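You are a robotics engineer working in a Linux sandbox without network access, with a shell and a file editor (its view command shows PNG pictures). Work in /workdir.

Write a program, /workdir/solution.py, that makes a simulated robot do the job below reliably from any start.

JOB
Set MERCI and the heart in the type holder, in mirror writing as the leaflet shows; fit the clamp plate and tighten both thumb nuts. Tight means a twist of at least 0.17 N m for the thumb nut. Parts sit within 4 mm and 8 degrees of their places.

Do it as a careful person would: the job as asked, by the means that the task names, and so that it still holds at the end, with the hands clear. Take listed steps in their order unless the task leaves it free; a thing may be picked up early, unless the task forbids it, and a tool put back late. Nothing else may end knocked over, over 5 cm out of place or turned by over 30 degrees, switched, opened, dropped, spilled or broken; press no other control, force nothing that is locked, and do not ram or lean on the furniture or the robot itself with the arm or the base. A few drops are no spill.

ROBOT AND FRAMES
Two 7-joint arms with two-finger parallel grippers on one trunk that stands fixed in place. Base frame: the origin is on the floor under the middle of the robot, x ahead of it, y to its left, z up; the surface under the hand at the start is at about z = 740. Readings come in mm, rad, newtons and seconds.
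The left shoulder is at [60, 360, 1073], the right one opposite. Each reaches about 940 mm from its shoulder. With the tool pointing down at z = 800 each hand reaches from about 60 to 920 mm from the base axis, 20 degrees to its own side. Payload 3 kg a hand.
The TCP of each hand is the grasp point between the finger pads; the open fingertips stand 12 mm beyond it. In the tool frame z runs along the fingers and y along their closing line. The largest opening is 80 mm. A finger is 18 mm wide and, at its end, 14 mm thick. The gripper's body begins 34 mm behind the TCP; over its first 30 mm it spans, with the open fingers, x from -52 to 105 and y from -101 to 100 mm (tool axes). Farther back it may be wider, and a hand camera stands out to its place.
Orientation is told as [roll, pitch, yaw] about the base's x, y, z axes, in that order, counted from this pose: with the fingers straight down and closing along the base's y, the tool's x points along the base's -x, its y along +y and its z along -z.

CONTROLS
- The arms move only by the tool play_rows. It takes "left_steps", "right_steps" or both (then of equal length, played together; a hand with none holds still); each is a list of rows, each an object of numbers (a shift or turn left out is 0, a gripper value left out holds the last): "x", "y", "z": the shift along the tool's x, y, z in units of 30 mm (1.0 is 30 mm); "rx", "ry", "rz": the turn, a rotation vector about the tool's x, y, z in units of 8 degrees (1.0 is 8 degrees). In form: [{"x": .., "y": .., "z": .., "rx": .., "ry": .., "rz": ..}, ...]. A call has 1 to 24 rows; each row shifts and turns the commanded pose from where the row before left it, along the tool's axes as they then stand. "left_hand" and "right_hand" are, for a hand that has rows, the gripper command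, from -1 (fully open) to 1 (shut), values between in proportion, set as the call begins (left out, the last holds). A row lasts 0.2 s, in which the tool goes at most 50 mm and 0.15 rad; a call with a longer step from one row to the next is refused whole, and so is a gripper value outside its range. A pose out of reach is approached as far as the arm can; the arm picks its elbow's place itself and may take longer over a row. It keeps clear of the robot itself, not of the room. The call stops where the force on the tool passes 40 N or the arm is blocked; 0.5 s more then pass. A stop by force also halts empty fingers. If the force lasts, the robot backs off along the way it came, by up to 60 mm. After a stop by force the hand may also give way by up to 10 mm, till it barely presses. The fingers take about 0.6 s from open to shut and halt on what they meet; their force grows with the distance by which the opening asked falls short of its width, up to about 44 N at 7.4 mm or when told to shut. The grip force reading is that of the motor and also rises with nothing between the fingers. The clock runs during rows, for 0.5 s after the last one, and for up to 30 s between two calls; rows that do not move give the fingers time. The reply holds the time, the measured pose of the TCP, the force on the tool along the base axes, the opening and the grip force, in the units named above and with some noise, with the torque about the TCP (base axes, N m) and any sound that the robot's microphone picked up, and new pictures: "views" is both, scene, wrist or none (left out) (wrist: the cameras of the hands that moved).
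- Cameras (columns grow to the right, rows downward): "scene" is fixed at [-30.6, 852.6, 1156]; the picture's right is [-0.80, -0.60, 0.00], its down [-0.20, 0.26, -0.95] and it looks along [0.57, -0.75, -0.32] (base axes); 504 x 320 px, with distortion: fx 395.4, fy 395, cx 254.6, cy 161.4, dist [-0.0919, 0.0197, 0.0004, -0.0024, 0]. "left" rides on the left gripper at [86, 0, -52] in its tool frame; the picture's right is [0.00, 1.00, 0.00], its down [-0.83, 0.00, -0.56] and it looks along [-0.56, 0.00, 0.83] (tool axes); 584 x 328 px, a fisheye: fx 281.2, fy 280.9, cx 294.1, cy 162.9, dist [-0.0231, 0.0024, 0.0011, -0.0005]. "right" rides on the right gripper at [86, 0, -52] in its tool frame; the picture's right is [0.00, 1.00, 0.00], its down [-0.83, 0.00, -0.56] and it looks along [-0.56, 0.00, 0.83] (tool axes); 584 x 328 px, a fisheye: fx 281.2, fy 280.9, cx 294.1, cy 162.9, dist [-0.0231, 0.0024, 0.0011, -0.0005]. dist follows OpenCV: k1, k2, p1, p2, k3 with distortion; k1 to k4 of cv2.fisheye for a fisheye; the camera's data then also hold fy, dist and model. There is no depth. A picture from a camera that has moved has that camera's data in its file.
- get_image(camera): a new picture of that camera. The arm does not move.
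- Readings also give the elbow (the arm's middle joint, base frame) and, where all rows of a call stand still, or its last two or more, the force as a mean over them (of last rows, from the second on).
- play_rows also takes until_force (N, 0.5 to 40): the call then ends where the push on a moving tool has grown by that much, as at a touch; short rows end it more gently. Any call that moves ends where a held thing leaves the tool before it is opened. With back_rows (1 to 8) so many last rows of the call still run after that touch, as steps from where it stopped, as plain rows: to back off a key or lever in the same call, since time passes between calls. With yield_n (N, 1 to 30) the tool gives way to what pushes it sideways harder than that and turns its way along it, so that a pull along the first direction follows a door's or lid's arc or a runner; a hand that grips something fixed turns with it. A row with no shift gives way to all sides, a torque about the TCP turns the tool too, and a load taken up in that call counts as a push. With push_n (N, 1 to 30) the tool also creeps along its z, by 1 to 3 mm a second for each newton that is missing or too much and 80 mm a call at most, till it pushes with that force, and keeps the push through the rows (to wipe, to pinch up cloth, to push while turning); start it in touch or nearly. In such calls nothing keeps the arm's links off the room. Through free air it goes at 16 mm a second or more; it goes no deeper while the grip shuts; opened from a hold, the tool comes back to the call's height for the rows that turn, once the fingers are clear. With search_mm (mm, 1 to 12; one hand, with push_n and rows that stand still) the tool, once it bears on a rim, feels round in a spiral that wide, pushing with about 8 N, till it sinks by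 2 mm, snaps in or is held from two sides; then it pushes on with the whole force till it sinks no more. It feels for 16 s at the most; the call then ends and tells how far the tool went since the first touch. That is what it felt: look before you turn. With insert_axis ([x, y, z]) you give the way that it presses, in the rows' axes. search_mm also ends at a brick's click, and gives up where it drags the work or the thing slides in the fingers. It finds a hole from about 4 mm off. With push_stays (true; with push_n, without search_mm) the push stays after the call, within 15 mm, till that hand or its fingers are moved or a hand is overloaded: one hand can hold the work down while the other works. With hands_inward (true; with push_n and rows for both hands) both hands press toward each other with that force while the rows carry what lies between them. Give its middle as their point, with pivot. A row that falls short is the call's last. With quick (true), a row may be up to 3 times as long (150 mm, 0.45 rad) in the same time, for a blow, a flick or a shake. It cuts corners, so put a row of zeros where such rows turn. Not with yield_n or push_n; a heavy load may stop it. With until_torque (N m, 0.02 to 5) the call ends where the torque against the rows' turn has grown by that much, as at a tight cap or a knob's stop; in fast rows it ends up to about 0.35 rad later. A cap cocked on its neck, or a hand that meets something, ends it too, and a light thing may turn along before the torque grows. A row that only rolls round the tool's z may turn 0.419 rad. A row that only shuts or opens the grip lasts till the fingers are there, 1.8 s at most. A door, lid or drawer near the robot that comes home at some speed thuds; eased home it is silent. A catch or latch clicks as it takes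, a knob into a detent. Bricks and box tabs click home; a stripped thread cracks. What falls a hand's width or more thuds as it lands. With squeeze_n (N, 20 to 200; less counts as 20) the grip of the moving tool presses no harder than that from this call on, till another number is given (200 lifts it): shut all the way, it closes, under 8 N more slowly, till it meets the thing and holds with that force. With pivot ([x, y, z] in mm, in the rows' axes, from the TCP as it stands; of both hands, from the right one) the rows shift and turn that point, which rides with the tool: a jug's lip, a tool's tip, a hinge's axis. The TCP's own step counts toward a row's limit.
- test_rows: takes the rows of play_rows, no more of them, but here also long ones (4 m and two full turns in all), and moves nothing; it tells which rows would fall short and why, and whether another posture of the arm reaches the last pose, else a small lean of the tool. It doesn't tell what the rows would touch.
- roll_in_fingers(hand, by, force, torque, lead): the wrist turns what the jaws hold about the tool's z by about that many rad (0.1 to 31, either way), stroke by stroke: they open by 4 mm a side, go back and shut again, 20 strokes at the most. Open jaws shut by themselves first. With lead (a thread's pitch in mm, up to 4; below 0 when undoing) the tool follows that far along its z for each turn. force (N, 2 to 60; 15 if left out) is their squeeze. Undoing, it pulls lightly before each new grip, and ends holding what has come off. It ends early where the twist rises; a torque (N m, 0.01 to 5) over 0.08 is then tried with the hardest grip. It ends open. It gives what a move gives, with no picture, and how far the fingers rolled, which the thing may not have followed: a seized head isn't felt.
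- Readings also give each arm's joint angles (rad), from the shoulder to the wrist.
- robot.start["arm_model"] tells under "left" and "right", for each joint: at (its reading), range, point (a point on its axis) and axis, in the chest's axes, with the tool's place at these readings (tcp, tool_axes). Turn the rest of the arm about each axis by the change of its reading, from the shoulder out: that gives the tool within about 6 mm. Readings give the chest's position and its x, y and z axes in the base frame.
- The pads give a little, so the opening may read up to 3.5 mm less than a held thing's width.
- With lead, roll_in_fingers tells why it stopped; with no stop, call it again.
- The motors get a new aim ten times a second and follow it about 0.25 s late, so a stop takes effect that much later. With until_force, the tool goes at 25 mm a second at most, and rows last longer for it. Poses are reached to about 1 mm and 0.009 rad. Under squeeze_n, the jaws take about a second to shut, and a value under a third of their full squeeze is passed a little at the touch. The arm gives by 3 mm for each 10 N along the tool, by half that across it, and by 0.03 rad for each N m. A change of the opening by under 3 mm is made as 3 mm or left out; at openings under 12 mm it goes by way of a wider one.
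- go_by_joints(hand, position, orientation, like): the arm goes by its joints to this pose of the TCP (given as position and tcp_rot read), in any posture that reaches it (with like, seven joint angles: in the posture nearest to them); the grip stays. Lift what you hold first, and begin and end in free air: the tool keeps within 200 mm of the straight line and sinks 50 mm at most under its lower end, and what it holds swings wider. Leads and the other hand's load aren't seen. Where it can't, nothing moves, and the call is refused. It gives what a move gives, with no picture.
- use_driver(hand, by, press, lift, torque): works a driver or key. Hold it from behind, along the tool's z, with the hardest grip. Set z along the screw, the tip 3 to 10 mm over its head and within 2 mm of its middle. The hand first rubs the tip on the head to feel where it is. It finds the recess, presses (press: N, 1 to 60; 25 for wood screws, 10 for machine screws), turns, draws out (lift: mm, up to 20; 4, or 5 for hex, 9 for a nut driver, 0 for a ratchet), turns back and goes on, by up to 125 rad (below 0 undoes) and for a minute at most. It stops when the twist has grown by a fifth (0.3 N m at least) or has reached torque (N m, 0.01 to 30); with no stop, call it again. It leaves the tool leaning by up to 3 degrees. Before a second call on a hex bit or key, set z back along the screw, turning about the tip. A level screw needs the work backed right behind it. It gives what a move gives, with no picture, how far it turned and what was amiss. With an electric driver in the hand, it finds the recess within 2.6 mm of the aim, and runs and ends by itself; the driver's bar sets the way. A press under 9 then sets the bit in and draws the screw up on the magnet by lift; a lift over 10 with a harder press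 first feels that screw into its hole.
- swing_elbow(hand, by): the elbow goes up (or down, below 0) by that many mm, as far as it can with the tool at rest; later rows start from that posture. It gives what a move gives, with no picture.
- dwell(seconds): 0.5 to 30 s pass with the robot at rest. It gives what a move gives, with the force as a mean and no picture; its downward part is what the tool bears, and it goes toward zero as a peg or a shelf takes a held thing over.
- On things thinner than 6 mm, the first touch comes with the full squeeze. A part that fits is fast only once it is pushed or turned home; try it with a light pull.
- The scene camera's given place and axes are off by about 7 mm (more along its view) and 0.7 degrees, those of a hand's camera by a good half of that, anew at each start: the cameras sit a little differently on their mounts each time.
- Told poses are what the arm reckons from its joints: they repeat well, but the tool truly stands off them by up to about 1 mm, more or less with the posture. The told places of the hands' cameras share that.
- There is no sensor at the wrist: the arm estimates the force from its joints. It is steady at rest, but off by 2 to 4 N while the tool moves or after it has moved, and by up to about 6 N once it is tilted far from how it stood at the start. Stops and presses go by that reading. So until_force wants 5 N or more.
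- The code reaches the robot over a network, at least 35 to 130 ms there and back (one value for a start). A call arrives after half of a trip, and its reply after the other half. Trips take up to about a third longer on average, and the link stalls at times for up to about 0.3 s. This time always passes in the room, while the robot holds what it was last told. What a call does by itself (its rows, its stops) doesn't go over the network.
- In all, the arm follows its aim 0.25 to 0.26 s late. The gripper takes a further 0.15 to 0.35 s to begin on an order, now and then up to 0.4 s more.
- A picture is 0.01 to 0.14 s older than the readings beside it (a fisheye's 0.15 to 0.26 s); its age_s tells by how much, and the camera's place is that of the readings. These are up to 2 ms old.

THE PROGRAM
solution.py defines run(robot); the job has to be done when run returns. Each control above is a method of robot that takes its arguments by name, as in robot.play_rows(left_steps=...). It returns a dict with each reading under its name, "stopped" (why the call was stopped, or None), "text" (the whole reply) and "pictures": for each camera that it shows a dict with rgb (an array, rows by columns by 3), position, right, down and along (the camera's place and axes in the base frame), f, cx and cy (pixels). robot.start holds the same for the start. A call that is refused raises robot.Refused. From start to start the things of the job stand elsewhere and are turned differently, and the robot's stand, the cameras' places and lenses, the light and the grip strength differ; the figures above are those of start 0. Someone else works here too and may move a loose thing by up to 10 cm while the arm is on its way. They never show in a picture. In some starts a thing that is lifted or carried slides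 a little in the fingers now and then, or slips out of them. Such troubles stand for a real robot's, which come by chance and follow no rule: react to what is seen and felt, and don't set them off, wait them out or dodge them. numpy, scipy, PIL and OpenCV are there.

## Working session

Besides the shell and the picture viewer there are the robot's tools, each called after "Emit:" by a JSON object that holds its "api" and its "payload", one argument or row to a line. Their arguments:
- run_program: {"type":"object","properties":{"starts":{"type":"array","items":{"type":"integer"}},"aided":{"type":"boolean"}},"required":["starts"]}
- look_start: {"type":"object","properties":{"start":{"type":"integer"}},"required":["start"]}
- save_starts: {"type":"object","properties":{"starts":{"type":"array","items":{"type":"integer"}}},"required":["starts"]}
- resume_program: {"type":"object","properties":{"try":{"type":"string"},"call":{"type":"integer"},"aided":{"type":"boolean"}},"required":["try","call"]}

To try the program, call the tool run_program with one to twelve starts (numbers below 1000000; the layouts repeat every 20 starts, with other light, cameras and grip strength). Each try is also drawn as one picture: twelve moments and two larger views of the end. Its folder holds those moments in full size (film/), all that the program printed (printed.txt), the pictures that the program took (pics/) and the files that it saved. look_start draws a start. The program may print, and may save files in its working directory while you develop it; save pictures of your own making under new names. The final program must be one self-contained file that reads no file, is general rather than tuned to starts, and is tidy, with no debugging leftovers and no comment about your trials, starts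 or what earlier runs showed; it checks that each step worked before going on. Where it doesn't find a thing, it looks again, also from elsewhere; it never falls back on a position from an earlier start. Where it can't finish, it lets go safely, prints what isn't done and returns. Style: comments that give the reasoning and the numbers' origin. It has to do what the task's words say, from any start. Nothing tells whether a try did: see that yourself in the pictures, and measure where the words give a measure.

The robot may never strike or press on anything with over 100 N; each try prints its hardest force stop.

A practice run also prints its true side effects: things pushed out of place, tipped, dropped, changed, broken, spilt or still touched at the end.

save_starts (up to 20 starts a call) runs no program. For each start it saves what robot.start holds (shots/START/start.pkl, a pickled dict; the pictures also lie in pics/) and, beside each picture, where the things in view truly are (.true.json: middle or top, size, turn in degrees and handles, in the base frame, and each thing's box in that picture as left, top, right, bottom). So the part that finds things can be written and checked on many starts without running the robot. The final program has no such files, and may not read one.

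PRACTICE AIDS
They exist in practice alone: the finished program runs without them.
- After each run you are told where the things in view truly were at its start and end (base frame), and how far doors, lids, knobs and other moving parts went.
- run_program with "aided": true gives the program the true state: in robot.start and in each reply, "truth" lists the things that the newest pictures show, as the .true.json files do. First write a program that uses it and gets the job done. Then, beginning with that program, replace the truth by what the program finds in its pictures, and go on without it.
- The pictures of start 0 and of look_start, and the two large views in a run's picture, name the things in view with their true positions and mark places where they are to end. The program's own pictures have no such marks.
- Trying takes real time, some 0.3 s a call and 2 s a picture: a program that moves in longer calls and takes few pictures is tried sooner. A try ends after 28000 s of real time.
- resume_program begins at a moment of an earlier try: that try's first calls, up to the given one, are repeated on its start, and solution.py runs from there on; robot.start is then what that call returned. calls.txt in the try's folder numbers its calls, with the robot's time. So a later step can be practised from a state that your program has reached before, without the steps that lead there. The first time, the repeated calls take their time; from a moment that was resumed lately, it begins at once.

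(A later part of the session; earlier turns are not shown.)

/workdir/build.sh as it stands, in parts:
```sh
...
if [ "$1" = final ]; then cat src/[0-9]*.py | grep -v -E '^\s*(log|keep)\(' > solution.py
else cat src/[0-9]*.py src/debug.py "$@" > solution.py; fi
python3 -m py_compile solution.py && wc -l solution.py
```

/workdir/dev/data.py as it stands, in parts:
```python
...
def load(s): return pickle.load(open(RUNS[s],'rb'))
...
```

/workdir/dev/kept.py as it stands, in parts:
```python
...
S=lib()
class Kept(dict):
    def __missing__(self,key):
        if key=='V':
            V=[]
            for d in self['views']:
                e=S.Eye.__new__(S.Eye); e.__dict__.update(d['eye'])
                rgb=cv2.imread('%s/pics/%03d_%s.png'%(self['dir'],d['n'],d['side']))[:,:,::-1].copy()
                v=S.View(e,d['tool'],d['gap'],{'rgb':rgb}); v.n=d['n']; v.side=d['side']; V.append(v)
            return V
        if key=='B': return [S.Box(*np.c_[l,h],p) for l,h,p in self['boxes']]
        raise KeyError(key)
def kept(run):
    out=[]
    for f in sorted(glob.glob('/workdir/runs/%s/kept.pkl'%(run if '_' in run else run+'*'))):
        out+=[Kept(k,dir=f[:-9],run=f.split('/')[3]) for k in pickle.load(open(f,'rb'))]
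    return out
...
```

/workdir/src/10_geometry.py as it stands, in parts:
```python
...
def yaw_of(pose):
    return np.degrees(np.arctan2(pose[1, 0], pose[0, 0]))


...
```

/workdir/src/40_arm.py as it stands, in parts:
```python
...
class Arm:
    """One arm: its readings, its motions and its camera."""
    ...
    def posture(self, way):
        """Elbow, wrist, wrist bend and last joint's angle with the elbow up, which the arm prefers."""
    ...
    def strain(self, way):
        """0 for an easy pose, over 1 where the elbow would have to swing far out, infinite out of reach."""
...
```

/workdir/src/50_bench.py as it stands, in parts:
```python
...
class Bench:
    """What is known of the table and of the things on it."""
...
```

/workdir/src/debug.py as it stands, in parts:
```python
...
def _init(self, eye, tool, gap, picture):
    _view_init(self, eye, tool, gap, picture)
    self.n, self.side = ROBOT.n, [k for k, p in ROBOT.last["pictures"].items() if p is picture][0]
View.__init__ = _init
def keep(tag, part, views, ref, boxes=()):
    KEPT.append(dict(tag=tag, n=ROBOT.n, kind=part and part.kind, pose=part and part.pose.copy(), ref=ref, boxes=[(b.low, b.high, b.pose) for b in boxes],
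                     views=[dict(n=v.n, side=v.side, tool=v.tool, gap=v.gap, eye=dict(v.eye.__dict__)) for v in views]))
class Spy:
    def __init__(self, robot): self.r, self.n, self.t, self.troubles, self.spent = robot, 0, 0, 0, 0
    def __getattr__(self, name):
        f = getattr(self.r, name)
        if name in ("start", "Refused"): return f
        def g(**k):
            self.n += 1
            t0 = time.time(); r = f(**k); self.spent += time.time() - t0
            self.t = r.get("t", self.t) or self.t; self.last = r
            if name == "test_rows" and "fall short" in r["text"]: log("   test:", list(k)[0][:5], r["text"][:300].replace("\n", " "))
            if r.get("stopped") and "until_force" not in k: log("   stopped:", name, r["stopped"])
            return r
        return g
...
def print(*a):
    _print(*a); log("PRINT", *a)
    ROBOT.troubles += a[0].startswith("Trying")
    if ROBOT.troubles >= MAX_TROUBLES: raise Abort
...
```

```bash
cd /workdir; cut -c1-260 runs/017_start4/log.txt; python3 dev/kept.py 017 hold,place,last 0 9999
```

```text
  30    42 holder 0.80 [-3.2 -0.1 -0.0 0.0 -0.0 -2.1]
  34    57 plate 0.72 [384.9 -216.7 752.8] 3.97
  38    62 plate 0.69 [384.7 -218.3 752.1] 5.81
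  42    68 examine [337.0 52.0 750.0] I True 0.83 0.77 [337.0 53.6 753.8] 63.66 0.00
  46    74 examine [337.0 7.0 750.0] E True 0.83 0.92 [339.7 10.6 753.8] 135.88 0.00
  50    80 examine [316.0 187.0 750.0] R True 0.83 0.77 [318.3 191.1 753.8] 172.62 0.00
  54    86 examine [562.0 163.0 750.0] heart True 0.86 0.93 [562.3 159.0 753.8] -124.07 0.00
  58    93 examine [493.0 -152.0 750.0] nut True 0.91 0.97 [493.9 -157.1 745.5] 2.00 0.00
  62   100 examine [301.0 -137.0 750.0] nut True 0.81 0.95 [300.6 -133.1 751.5] 49.44 0.00
  74   125 examine [322.0 253.0 750.0] C True 0.75 0.65 [324.6 254.8 753.8] 89.18 0.00
  82   142 examine [487.0 259.0 750.0] L True 0.66 0.89 [483.5 256.5 761.8] -89.75 10.66
  90   161 examine [424.0 313.0 750.0] A True 0.74 0.90 [421.4 308.3 762.4] -89.86 11.53
  96   176 examine [352.0 427.0 750.0] L False 0.00 0.00 [277.6 396.8 709.1] 116.46 180.00
 107   202 examine [484.0 -479.0 750.0] nut False 0.61 0.58 [481.9 -480.7 748.2] 1.71 13.98
 117   220 examine [433.0 634.0 750.0] L True 0.60 0.66 [435.5 627.0 754.1] 154.54 69.16
 127   236 examine [430.0 -590.0 750.0] heart False 0.63 0.15 [433.2 -589.9 742.3] 145.07 90.00
 137   253 examine [511.0 670.0 750.0] heart False 0.61 0.35 [522.9 700.6 766.7] 17.02 59.47
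 145   264 examine [571.0 670.0 750.0] heart False 0.66 0.00 [546.1 723.8 756.5] -125.39 90.00
 152   274    test: right right hand would fall short: row 3, 4 (row 3: joint 1, 7 at its end (1 is at the shoulder); short by 2.0 mm and 0.105 rad; another posture of the arm reaches the last pose)
 153   274    test: right right hand would fall short: row 4, 5 (row 4: joint 1, 7 at its end (1 is at the shoulder); short by 1.0 mm and 0.105 rad; another posture of the arm reaches the last pose)
 154   274    test: right right hand would fall short: row 4, 5, 6 (row 4: joint 1, 7 at its end (1 is at the shoulder); short by 2.0 mm and 0.105 rad; another posture of the arm reaches the last pose)
 155   274    test: right right hand would fall short: row 5 (row 5: joint 1, 7 at its end (1 is at the shoulder); short by 27.0 mm and 0.0 rad; another posture of the arm reaches the last pose)
 156   274    test: right right hand would fall short: row 4, 5 (row 4: joint 1, 7 at its end (1 is at the shoulder); short by 6.0 mm and 0.105 rad; another posture of the arm reaches the last pose)
 157   274    test: right right hand would fall short: row 6 (row 6: joint 1, 7 at its end (1 is at the shoulder); short by 26.0 mm and 0.0 rad; another posture of the arm reaches the last pose)
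 162   286 examine [484.0 -647.0 750.0] heart True 0.64 0.65 [482.4 -640.8 751.3] -146.31 40.28
 172   306 examine [517.0 712.0 750.0] heart False 0.54 0.52 [524.1 724.7 762.5] 36.29 90.00
 180   320 examine [571.0 712.0 750.0] heart False 0.53 0.09 [557.4 772.6 776.4] 1.46 84.28
 180   320 STEP set the stamp M
 180   320 PRINT Trying to set the stamp M: the M was not found.
 211   361 holder 0.88 [-0.2 0.1 -0.0 0.0 -0.0 -2.2]
 215   367 examine [337.0 10.0 750.0] E True 0.88 0.85 [340.9 9.8 753.8] 138.27 0.00
 219   373 examine [334.0 55.0 750.0] I True 0.86 0.88 [338.6 53.1 753.8] 67.64 0.00
 223   379 examine [319.0 196.0 750.0] R True 0.85 0.77 [319.5 190.6 753.8] 170.19 0.00
 227   386 examine [562.0 160.0 750.0] heart True 0.88 0.87 [563.3 158.4 753.8] -124.93 0.00
 233   399 examine [301.0 -131.0 750.0] nut True 0.89 0.95 [301.0 -133.6 751.5] 30.77 0.00
 237   405 examine [490.0 -155.0 750.0] nut True 0.92 0.94 [494.4 -157.6 745.5] 48.83 0.00
 245   420 examine [487.0 259.0 750.0] L True 0.76 0.79 [486.0 258.4 759.8] -90.34 0.00
 256   446 examine [325.0 256.0 750.0] C True 0.85 0.65 [324.3 254.6 753.8] 89.81 0.00
 264   463 examine [424.0 310.0 750.0] A True 0.77 0.86 [423.3 308.7 760.9] -90.00 8.19
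 270   477 examine [352.0 490.0 750.0] M True 0.88 0.85 [352.4 486.7 753.8] -12.71 0.00
 270   477 STEP set the stamp M
 270   477 plan M True left [351.4 486.9 770.0 -12.7 10.0 0.0] [410.9 2.7 782.0 -92.2 10.0 0.0] [-1.0 0.0 30.0]
 273   484 last look M True 0.92 0.93 [1.0 0.2 -0.0 0.0 0.0 1.6]
 276   488 grip 17.60 18.00 [-0.0 0.2 -0.3 -0.2 0.1 -0.0]
 278   491 hold M 0.97 [-0.5 0.0 1.2 -0.0 -0.4 0.0] 17.60
 280   496 hold M 0.82 [-0.4 0.0 0.2 -0.0 0.6 -0.0] 17.60
 280   496 holder 0.96 [-0.3 -0.1 -0.0 -0.0 -0.0 -0.1]
 281   498 hold M 0.82 [-0.1 -0.0 0.0 0.0 -0.1 -0.0] 17.60
 281   498 holder 0.95 [-0.2 -0.2 -0.0 0.0 -0.0 -0.1]
 283   502 press M 29.00 0.45 [-0.7 0.7 9.9] [-0.7 -0.4 -1.3]
 285   506 press M 7.50 1.45 [-0.8 0.2 1.4] [-0.8 -1.2 1.1]
 289   511 holder 0.95 [-0.6 -0.0 -0.0 -0.0 -0.0 0.2]
 289   511 in place M 0.81 0.97 [0.8 -0.0 0.0 0.0 0.0 0.0]
 289   511 STEP set the stamp E
 289   511 plan E True left [344.3 6.8 764.5 -221.7 0.0 0.0] [411.6 22.1 776.5 -92.2 -0.0 0.0] [-4.5 0.0 24.5]
 291   516 last look E True 0.88 0.80 [0.6 0.5 0.0 -0.0 0.0 0.8]
 294   522 grip 17.60 18.00 [-0.3 -0.2 0.1 -0.2 0.1 -0.0]
 296   524 hold E 0.94 [1.3 0.0 0.3 0.0 -0.2 -0.0] 17.60
 298   529 hold E 0.85 [-2.5 0.1 2.6 -0.0 -2.6 0.0] 17.60
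 298   529 PRINT Trying to set the stamp E: the E has slid in the fingers.
 336   586 holder 0.80 [-3.0 0.2 -0.0 0.0 -0.0 -2.2]
 336   586 in place M 0.78 0.93 [-0.4 0.4 0.0 -0.0 0.0 -0.8]
 340   593 examine [337.0 7.0 750.0] E True 0.88 0.81 [340.6 9.4 753.8] 139.96 0.00
 344   602 examine [385.0 -260.0 750.0] heart False 0.08 0.68 [393.9 -273.9 728.6] 21.02 51.46
 348   611 examine [424.0 331.0 750.0] nut False 0.32 0.61 [429.3 313.0 738.0] 5.10 82.32
 348   611 STEP set the stamp E
 348   611 plan E True right [337.2 12.3 764.5 -40.0 -0.0 0.0] [411.4 12.5 776.5 87.8 0.0 -0.0] [4.5 -0.0 24.5]
 351   618 last look E True 0.92 0.90 [-0.7 0.5 0.0 0.0 0.0 -0.8]
 354   623 grip 17.60 18.00 [0.5 0.5 -0.3 0.2 0.2 -0.1]
 356   626 hold E 0.94 [-0.6 -0.1 0.1 -0.0 0.1 -0.0] 17.60
 358   630 hold E 0.79 [1.3 0.0 1.7 -0.1 2.9 -0.0] 17.60
 358   630 holder 0.97 [0.3 -0.6 0.0 0.0 -0.0 0.7]
 359   632 hold E 0.77 [-1.1 0.0 -1.3 -0.0 -1.1 -0.0] 17.60
 359   632 holder 0.98 [-0.3 0.1 0.0 0.0 -0.0 -0.5]
 361   636 press E 29.00 6.48 [-0.9 0.2 16.0] [-1.2 -0.5 2.5]
 362   653 search None ['the right tool went since the first touch: [-0.1, -1.3, -7.6]', 'chest position: [0.0, -0.1, 1073.1]', 'chest axes: [[1.0, 0.0, 0.0], [0.0, 1.0, 0.0], [0.0, 0.0, 1.0]]']
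 363   655 press E 29.00 -1.22 [-0.8 0.2 8.3] [0.7 0.6 1.4]
 365   657 press E 7.50 8.28 [-0.2 0.2 8.3] [3.2 1.9 0.9]
 366   667    stopped: play_rows stopped in row 3 (right hand): it sank and bears again, or is held from two sides; the commanded pose is now the measured one
 366   667 search stopped in row 3 (right hand): it sank and bears again, or is held from two sides; the commanded pose is now the measured one ['chest position: [0.0, -0.1, 1073.1]', 'chest axes: [[1.0, 0.0, 0.0], [0.0, 1.0, 0.0], [0.0, 0.0, 1.0]]', 'stopped 
 367   668 press E 7.50 0.68 [-3.0 -1.6 0.7] [-0.7 -0.4 0.6]
 371   674 holder 0.76 [1.9 -0.2 0.0 0.0 -0.0 -0.4]
 371   674 in place E 0.61 0.26 [0.0 0.0 0.0 -0.0 0.0 -11.5]
 371   674 PRINT Trying to set the stamp E: the E does not sit right.
 402   714 holder 0.86 [3.2 1.2 -0.0 -0.0 -0.0 2.3]
 402   714 in place M 0.78 0.16 [-5.0 1.2 -0.0 -0.0 -0.0 3.3]
 402   714 in place M 0.66 0.07 [-7.7 -2.7 0.0 -0.0 -0.0 42.6]
 410   730 examine [409.0 28.0 750.0] E True 0.65 0.69 [410.6 29.3 758.0] 105.80 90.00
 418   744 examine [409.0 -11.0 750.0] M True 0.78 0.74 [408.6 -7.6 761.5] -89.61 90.00
 418   744 STEP set the stamp M
 418   744 plan M False left [408.9 -1.4 774.0 -93.1 -2.0 -0.0] [505.0 -61.8 762.0 -90.0 -2.0 0.0] [12.5 0.0 20.0]
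 421   752 last look M True 0.82 0.73 [0.0 0.1 -1.0 0.0 0.0 0.0]
 424   757 grip 17.60 18.00 [-0.3 0.1 0.2 0.0 -0.0 -0.1]
 426   759 hold M 1.00 [0.4 0.0 0.2 -0.0 -0.2 -0.0] 17.60
 428   762 hold M 1.00 [-0.1 -0.1 -0.1 0.0 0.1 -0.0] 17.60
 440   777 examine [505.0 -68.0 749.5] M True 0.89 0.84 [505.1 -66.7 749.5] -58.62 90.00
 440   777 plan M False left [504.5 -51.5 756.0 -87.9 -30.0 -0.0] [588.8 325.4 769.0 -120.0 60.0 0.0] [6.5 0.0 29.0]
 442   783 last look M True 0.89 0.86 [0.0 0.0 0.0 0.0 0.0 0.0]
 445   789 grip 17.60 18.00 [0.6 0.2 1.0 0.0 0.2 0.0]
 447   791 hold M 1.00 [0.6 0.0 -0.4 0.0 0.7 -0.0] 17.60
 449   796 hold M 1.00 [-0.0 0.0 0.1 0.0 0.0 -0.0] 17.60
 452   800    stopped: play_rows stopped in row 1 (left hand): the arm was blocked (forearm on something outside); the commanded pose is now the measured one
 457   806 examine [592.0 331.0 753.8] M True 0.85 0.86 [591.9 331.7 753.8] -116.34 0.00
 457   806 plan M True left [592.3 332.6 770.5 -116.3 -0.0 -0.0] [408.4 -6.8 782.5 -92.7 -0.0 -0.0] [-1.0 0.0 30.5]
 459   808 last look M True 0.94 0.89 [1.0 -0.2 -0.0 0.0 0.0 0.0]
 462   813 grip 17.60 18.00 [0.3 -0.3 0.7 0.0 -0.1 0.3]
 464   816 hold M 0.97 [-0.3 -0.2 1.0 -0.1 -0.6 0.1] 17.60
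 466   820 hold M 0.84 [-0.1 0.0 0.1 -0.0 0.2 0.0] 17.60
 466   820 holder 0.96 [-0.8 -0.9 0.0 0.0 -0.0 0.3]
 467   821 hold M 0.86 [0.0 -0.0 -0.2 -0.0 0.3 0.1] 17.60
 467   821 holder 0.95 [0.1 0.8 0.0 0.0 -0.0 -0.5]
 469   826 press M 29.00 -0.22 [-0.1 0.6 9.3] [-1.0 -0.2 -0.5]
 471   829 press M 7.50 1.08 [-0.2 0.5 1.1] [-0.6 -0.6 1.4]
 475   835 holder 0.90 [-0.7 0.4 0.0 -0.0 -0.0 0.0]
 475   835 in place M 0.79 0.92 [0.8 -0.2 0.0 -0.0 -0.0 -1.6]
 475   835 STEP set the stamp E
 475   835 PRINT Trying to set the stamp E: no hand can take the E.
 475   835 real time 831.36 in calls 721.15[ WARN:0@0.237] global loadsave.cpp:275 findDecoder imread_('/workdir/runs/017_start4/pics/273_left.png'): can't open/read file: check file path/integrity
Traceback (most recent call last):
  File "/workdir/dev/kept.py", line 36, in <module>
    T=[t for k in K if (k['tag'] in tags or '%s:%s'%(k['tag'],k['kind']) in tags) and a<=k['n']<=b for t in tiles(k)][:25]
                                                                                                            ~~~~~^^^
  File "/workdir/dev/kept.py", line 22, in tiles
    for v in k['V']:
             ~^^^^^
  File "/workdir/dev/kept.py", line 10, in __missing__
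    rgb=cv2.imread('%s/pics/%03d_%s.png'%(self['dir'],d['n'],d['side']))[:,:,::-1].copy()
        ~~~~~~~~~~~~~~~~~~~~~~~~~~~~~~~~~~~~~~~~~~~~~~~~~~~~~~~~~~~~~~~~^^^^^^^^^^
TypeError: 'NoneType' object is not subscriptable
```

View /workdir/pics/m1.png

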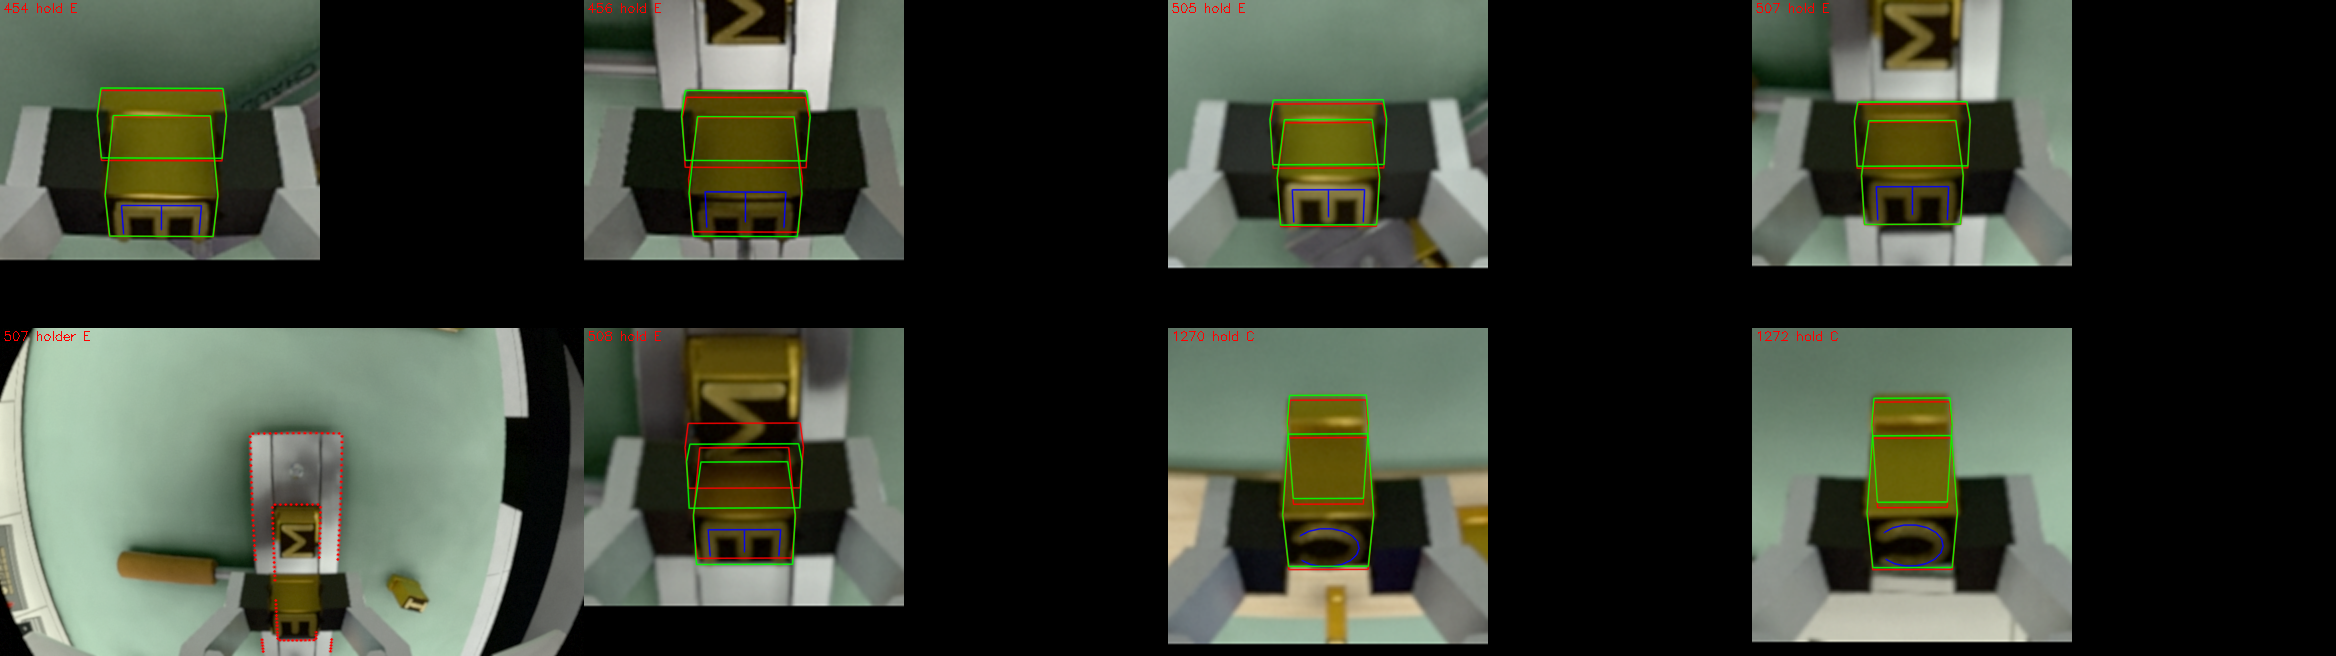

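```bash
cd /workdir; ls runs/017_start4/pics | grep png | tr '\n' ' ' | cut -c1-600; ls runs/017_start4/pics | wc -l; ls runs/017_start4 runs/017_start4/film;  cat runs/017_start4/pics/001_*.json
```

```text
000_left.png 000_right.png 000_scene.png 005_left.png 008_left.png 012_left.png 016_left.png 021_right.png 024_right.png 028_right.png 031_right.png 034_right.png 037_right.png 040_right.png 042_right.png 045_right.png 047_right.png 050_right.png 052_right.png 055_right.png 057_right.png 060_right.png 062_right.png 065_right.png 067_right.png 070_right.png 072_right.png 075_right.png 077_right.png 080_right.png 082_right.png 088_left.png 093_right.png 096_right.png 098_right.png 101_right.png 103_right.png 106_right.png 108_right.png 111_right.png 113_right.png 118_left.png 121_left.png 126_ri
350
runs/017_start4:
calls.txt
film
film.png
kept.pkl
log.txt
pics
printed.txt
solution.py

runs/017_start4/film:
00_0s.png
01_33s.png
02_62s.png
03_100s.png
04_142s.png
05_208s.png
06_260s.png
07_361s.png
08_503s.png
09_667s.png
10_740s.png
11_835s.pngcat: 'runs/017_start4/pics/001_*.json': No such file or directory
```

```bash
cd /workdir; cat runs/017_start4/pics/005_left.json; echo; python3 - <<'EOF'
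s=open('dev/kept.py').read()
s=s.replace('''rgb=cv2.imread('%s/pics/%03d_%s.png'%(self['dir'],d['n'],d['side']))[:,:,::-1].copy()''','''rgb=cv2.imread(find(self['dir'],d))[:,:,::-1].copy()''')
s=s.replace('class Kept','''import json,functools
@functools.cache
def index(dir):
    fs=sorted(glob.glob(dir+'/pics/*t.json'),key=lambda f:int(f.split('/')[-1].split('_')[0])); fs=[f for f in fs if '/000_' not in f]
    return fs,np.array([json.load(open(f))['position'] for f in fs])
def find(dir,d):
    fs,P=index(dir)
    if 'i' in d: return fs[d['i']][:-4]+'png'
    return fs[np.argmin(np.linalg.norm(P-(d['tool']@d['eye']['told'])[:3,3],axis=1)+0.004*np.abs(np.array([int(f.split('/')[-1].split('_')[0]) for f in fs])-d['n']*1.2))][:-4]+'png'
class Kept''')
open('dev/kept.py','w').write(s)
s=open('src/debug.py').read()
s=s.replace('''    self.n, self.side =''','''    self.i = ROBOT.pics - 1
    self.n, self.side =''').replace('dict(n=v.n,','dict(i=v.i, n=v.n,').replace("self.last = r","self.last = r; self.pics += len(r.get('pictures') or ())").replace("class Spy:","class Spy:\n    pics = 0")
open('src/debug.py','w').write(s)
EOF
python3 dev/kept.py 017 hold,place,last 270 460
```

```text
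{"position": [350.3, 399.4, 1140.8], "right": [-0.0061, 1.0, -0.0003], "down": [0.9773, 0.006, 0.2119], "along": [0.2119, 0.0009, -0.9773], "f": 281.2, "cx": 294.1, "cy": 162.9, "fy": 280.9, "dist": [-0.0231, 0.0024, 0.0011, -0.0005], "model": "fisheye", "age_s": 0.177}
```

View /workdir/pics/m1.png

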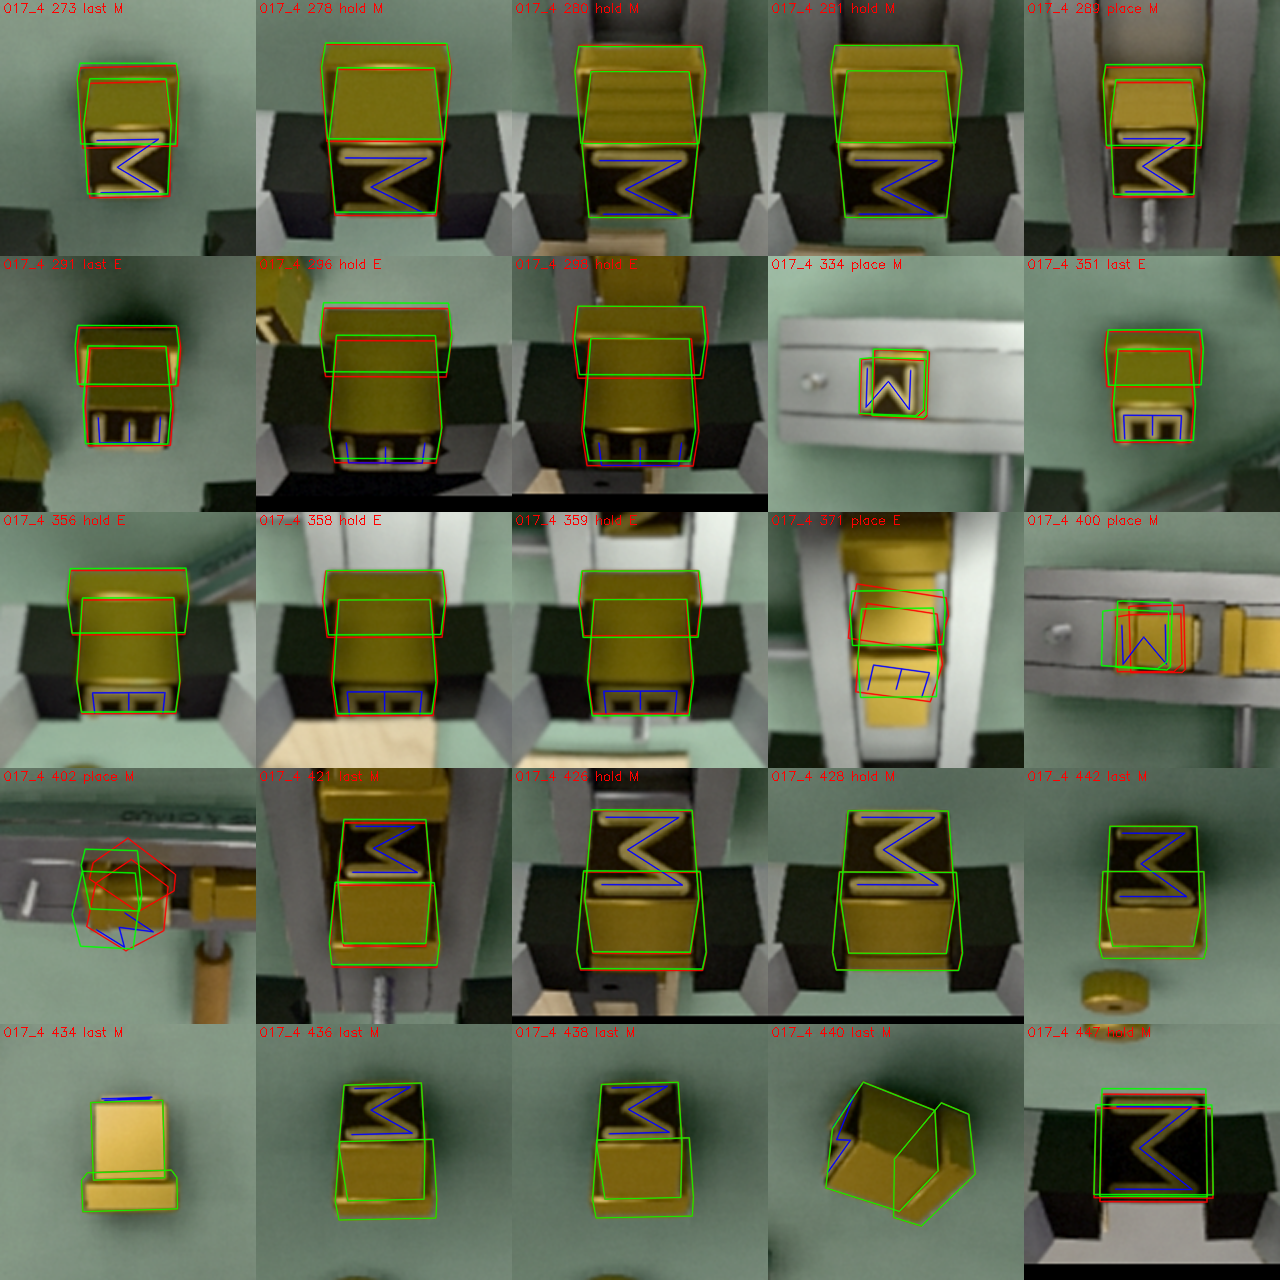

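```bash
cd /workdir; python3 dev/kept.py 017 examine 70 120; cp pics/m1.png pics/m2.png;  python3 dev/kept.py 017 plate; cat shots/4/pics/000_scene.true.json | head -c 900
```

```text
{"time_s": 0.0, "things": [{"name": "type holder", "centre": [463.0, 32.0, 757.0], "size": [172.0, 149.0, 35.0], "yaw": -92.0, "tilt": 0, "foot_top_z": [740.0, 775.0], "box": [221, 130, 285, 186]}, {"name": "heart stamp", "centre": [563.0, 159.0, 754.0], "size": [21.0, 24.0, 29.0], "yaw": -125.0, "tilt": 0, "foot_top_z": [740.0, 769.0], "box": [265, 108, 273, 113]}, {"name": "letter i stamp", "centre": [338.0, 53.0, 754.0], "size": [11.0, 24.0, 29.0], "yaw": -115.0, "tilt": 0, "foot_top_z": [740.0, 769.0], "box": [209, 156, 219, 166]}, {"name": "letter c stamp", "centre": [325.0, 255.0, 754.0], "size": [16.0, 24.0, 29.0], "yaw": 89.0, "tilt": 0, "foot_top_z": [740.0, 769.0], "box": [177, 107, 187, 119]}, {"name": "letter r stamp", "centre": [319.0, 191.0, 754.0], "size": [14.0, 24.0, 29.0], "yaw": 171.0, "tilt": 0, "foot_top_z": [740.0, 769.0], "box": [184, 122, 191, 135]}, {"name": "let
```

View /workdir/pics/m2.png

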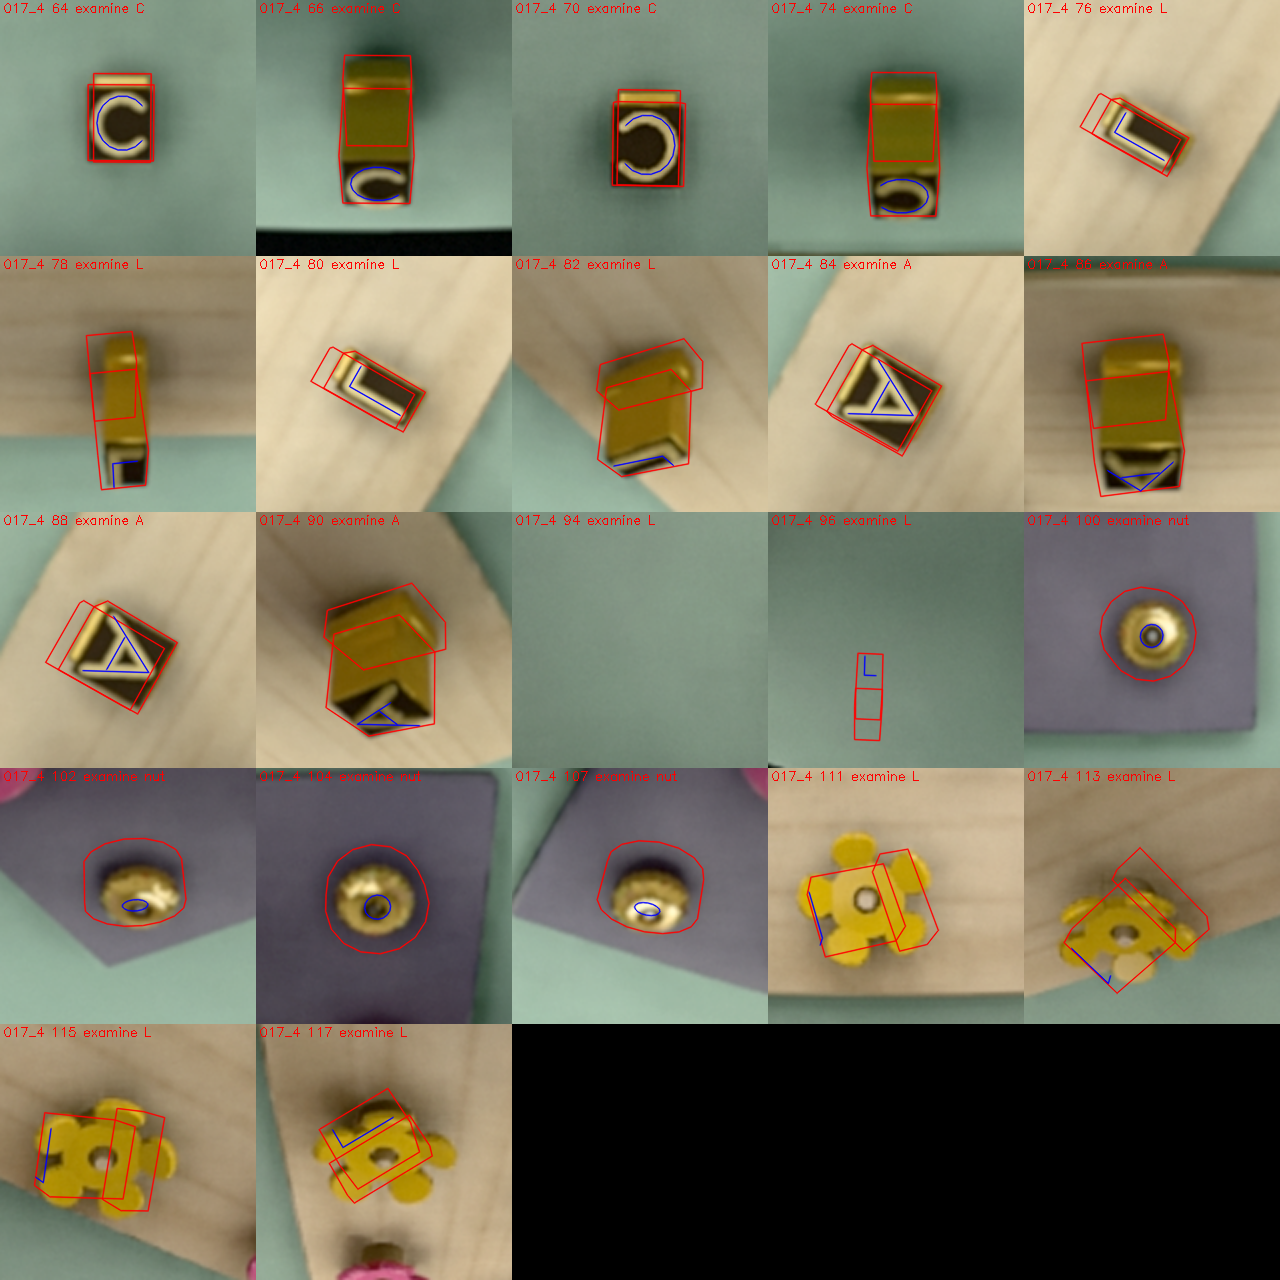

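View /workdir/pics/m1.png

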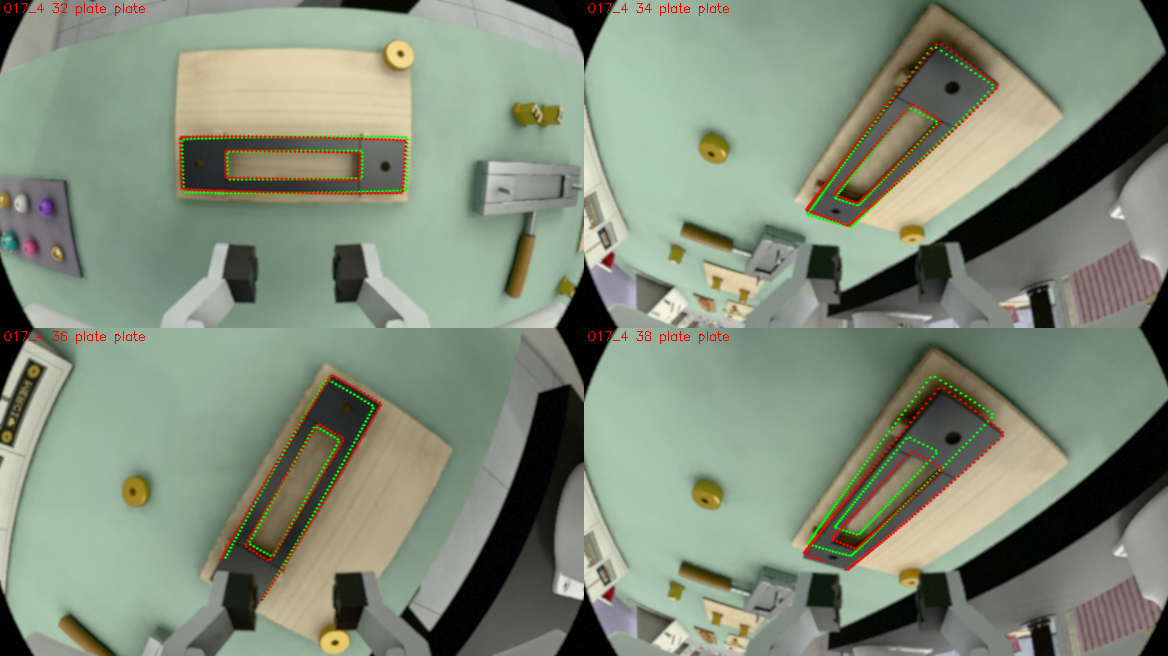

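```bash
cd /workdir/dev; cat > t20.py <<'EOF'
from kept import *
import json
st=pickle.load(open('/workdir/shots/4/start.pkl','rb'))
class R: start=st
a=S.Arm(R,'left')
for z in (769,781,800):
    print(a.posture(np.array([588.8,325.4,z,-120,60,0])), a.strain(np.array([588.8,325.4,z,-120,60,0])))
K=kept('017'); k=[k for k in K if k['tag']=='survey'][0]
b=S.Bench(k['V']); print(b.front,[ (p[:3,3],S.yaw_of(p)) for p in b.leaflets])
for s in range(20):
    th={}
    for f in glob.glob('/workdir/shots/%d/pics/*.true.json'%s):
        for t in json.load(open(f))['things']: th[t['name'],tuple(t['centre'])]=t
    ours=[c for (n,c) in th if any(w in n for w in ('stamp','thumb nut','clamp plate')) ]
    h=[c for (n,c) in th if n=='type holder'][0]
    oth=[(n,c) for (n,c) in th if not any(w in n for w in ('stamp','thumb nut','clamp','type'))]
    ys=[c[1] for c in ours]
    print(s,h[:2],min(ys),max(ys),'dist',int(max(np.hypot(c[0]-h[0],c[1]-h[1]) for c in ours)),sorted((int(np.hypot(c[0]-h[0],c[1]-h[1])),n) for n,c in oth)[:2])
EOF
python3 t20.py
```

```text
(array([ 339.83,  208.32, 1146.47]), array([503.39, 119.72, 800.51]), np.float64(60.71622664113168), np.float64(-21.664286824472484)) 0
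(array([ 292.61,  285.4 , 1289.92]), array([483.49, 224.27, 952.1 ]), np.float64(-57.65114755044189), np.float64(-197.96329090938082)) inf
(array([ 281.59,  288.86, 1302.27]), array([480.93, 224.95, 969.9 ]), np.float64(-57.642110998199556), np.float64(-199.7545247527209)) inf
255.0 [(array([657.84, -10.82, 740.  ]), np.float64(-95.61644446457795)), (array([648.4 , 880.03, 740.  ]), np.float64(-90.01040586625919)), (array([ 611.16, -768.85,  740.  ]), np.float64(-89.88669437832606))]
0 (425.0, 50.0) -220.0 388.0 dist 384 [(290, 'leaflet'), (545, 'small flower')]
1 (544.0, -11.0) -258.0 426.0 dist 444 [(258, 'leaflet'), (568, 'small flower')]
2 (589.0, -143.0) -409.0 264.0 dist 407 [(540, 'small flower'), (569, 'small flower')]
3 (477.0, -137.0) -375.0 264.0 dist 406 [(217, 'leaflet'), (621, 'small flower')]
4 (463.0, 32.0) -218.0 431.0 dist 412 [(568, 'small flower'), (595, 'small flower')]
5 (637.0, -139.0) -449.0 246.0 dist 385 [(545, 'small flower'), (568, 'small flower')]
6 (412.0, -98.0) -375.0 299.0 dist 421 [(331, 'leaflet'), (542, 'small flower')]
7 (316.0, -73.0) -347.0 305.0 dist 397 [(371, 'leaflet'), (519, 'spacer bead')]
8 (486.0, -122.0) -419.0 181.0 dist 309 [(565, 'small flower'), (600, 'small flower')]
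9 (485.0, 63.0) -282.0 415.0 dist 367 [(300, 'leaflet'), (583, 'small flower')]
10 (424.0, 84.0) -229.0 393.0 dist 357 [(292, 'leaflet'), (594, 'small flower')]
11 (559.0, 84.0) -266.0 408.0 dist 350 [(245, 'leaflet'), (576, 'small flower')]
12 (332.0, 72.0) -243.0 479.0 dist 410 [(379, 'leaflet'), (658, 'twine reel')]
13 (466.0, 2.0) -292.0 400.0 dist 405 [(245, 'leaflet'), (575, 'small flower')]
14 (599.0, -95.0) -339.0 368.0 dist 463 [(602, 'small flower'), (624, 'small flower')]
15 (480.0, -15.0) -276.0 292.0 dist 374 [(217, 'leaflet'), (492, 'twine reel')]
16 (516.0, -15.0) -246.0 382.0 dist 397 [(560, 'small flower'), (591, 'small flower')]
17 (448.0, 75.0) -172.0 416.0 dist 353 [(267, 'leaflet'), (582, 'small flower')]
18 (544.0, 6.0) -201.0 449.0 dist 446 [(258, 'leaflet'), (489, 'small bead')]
19 (483.0, 58.0) -212.0 355.0 dist 297 [(538, 'small flower'), (568, 'small flower')]
```

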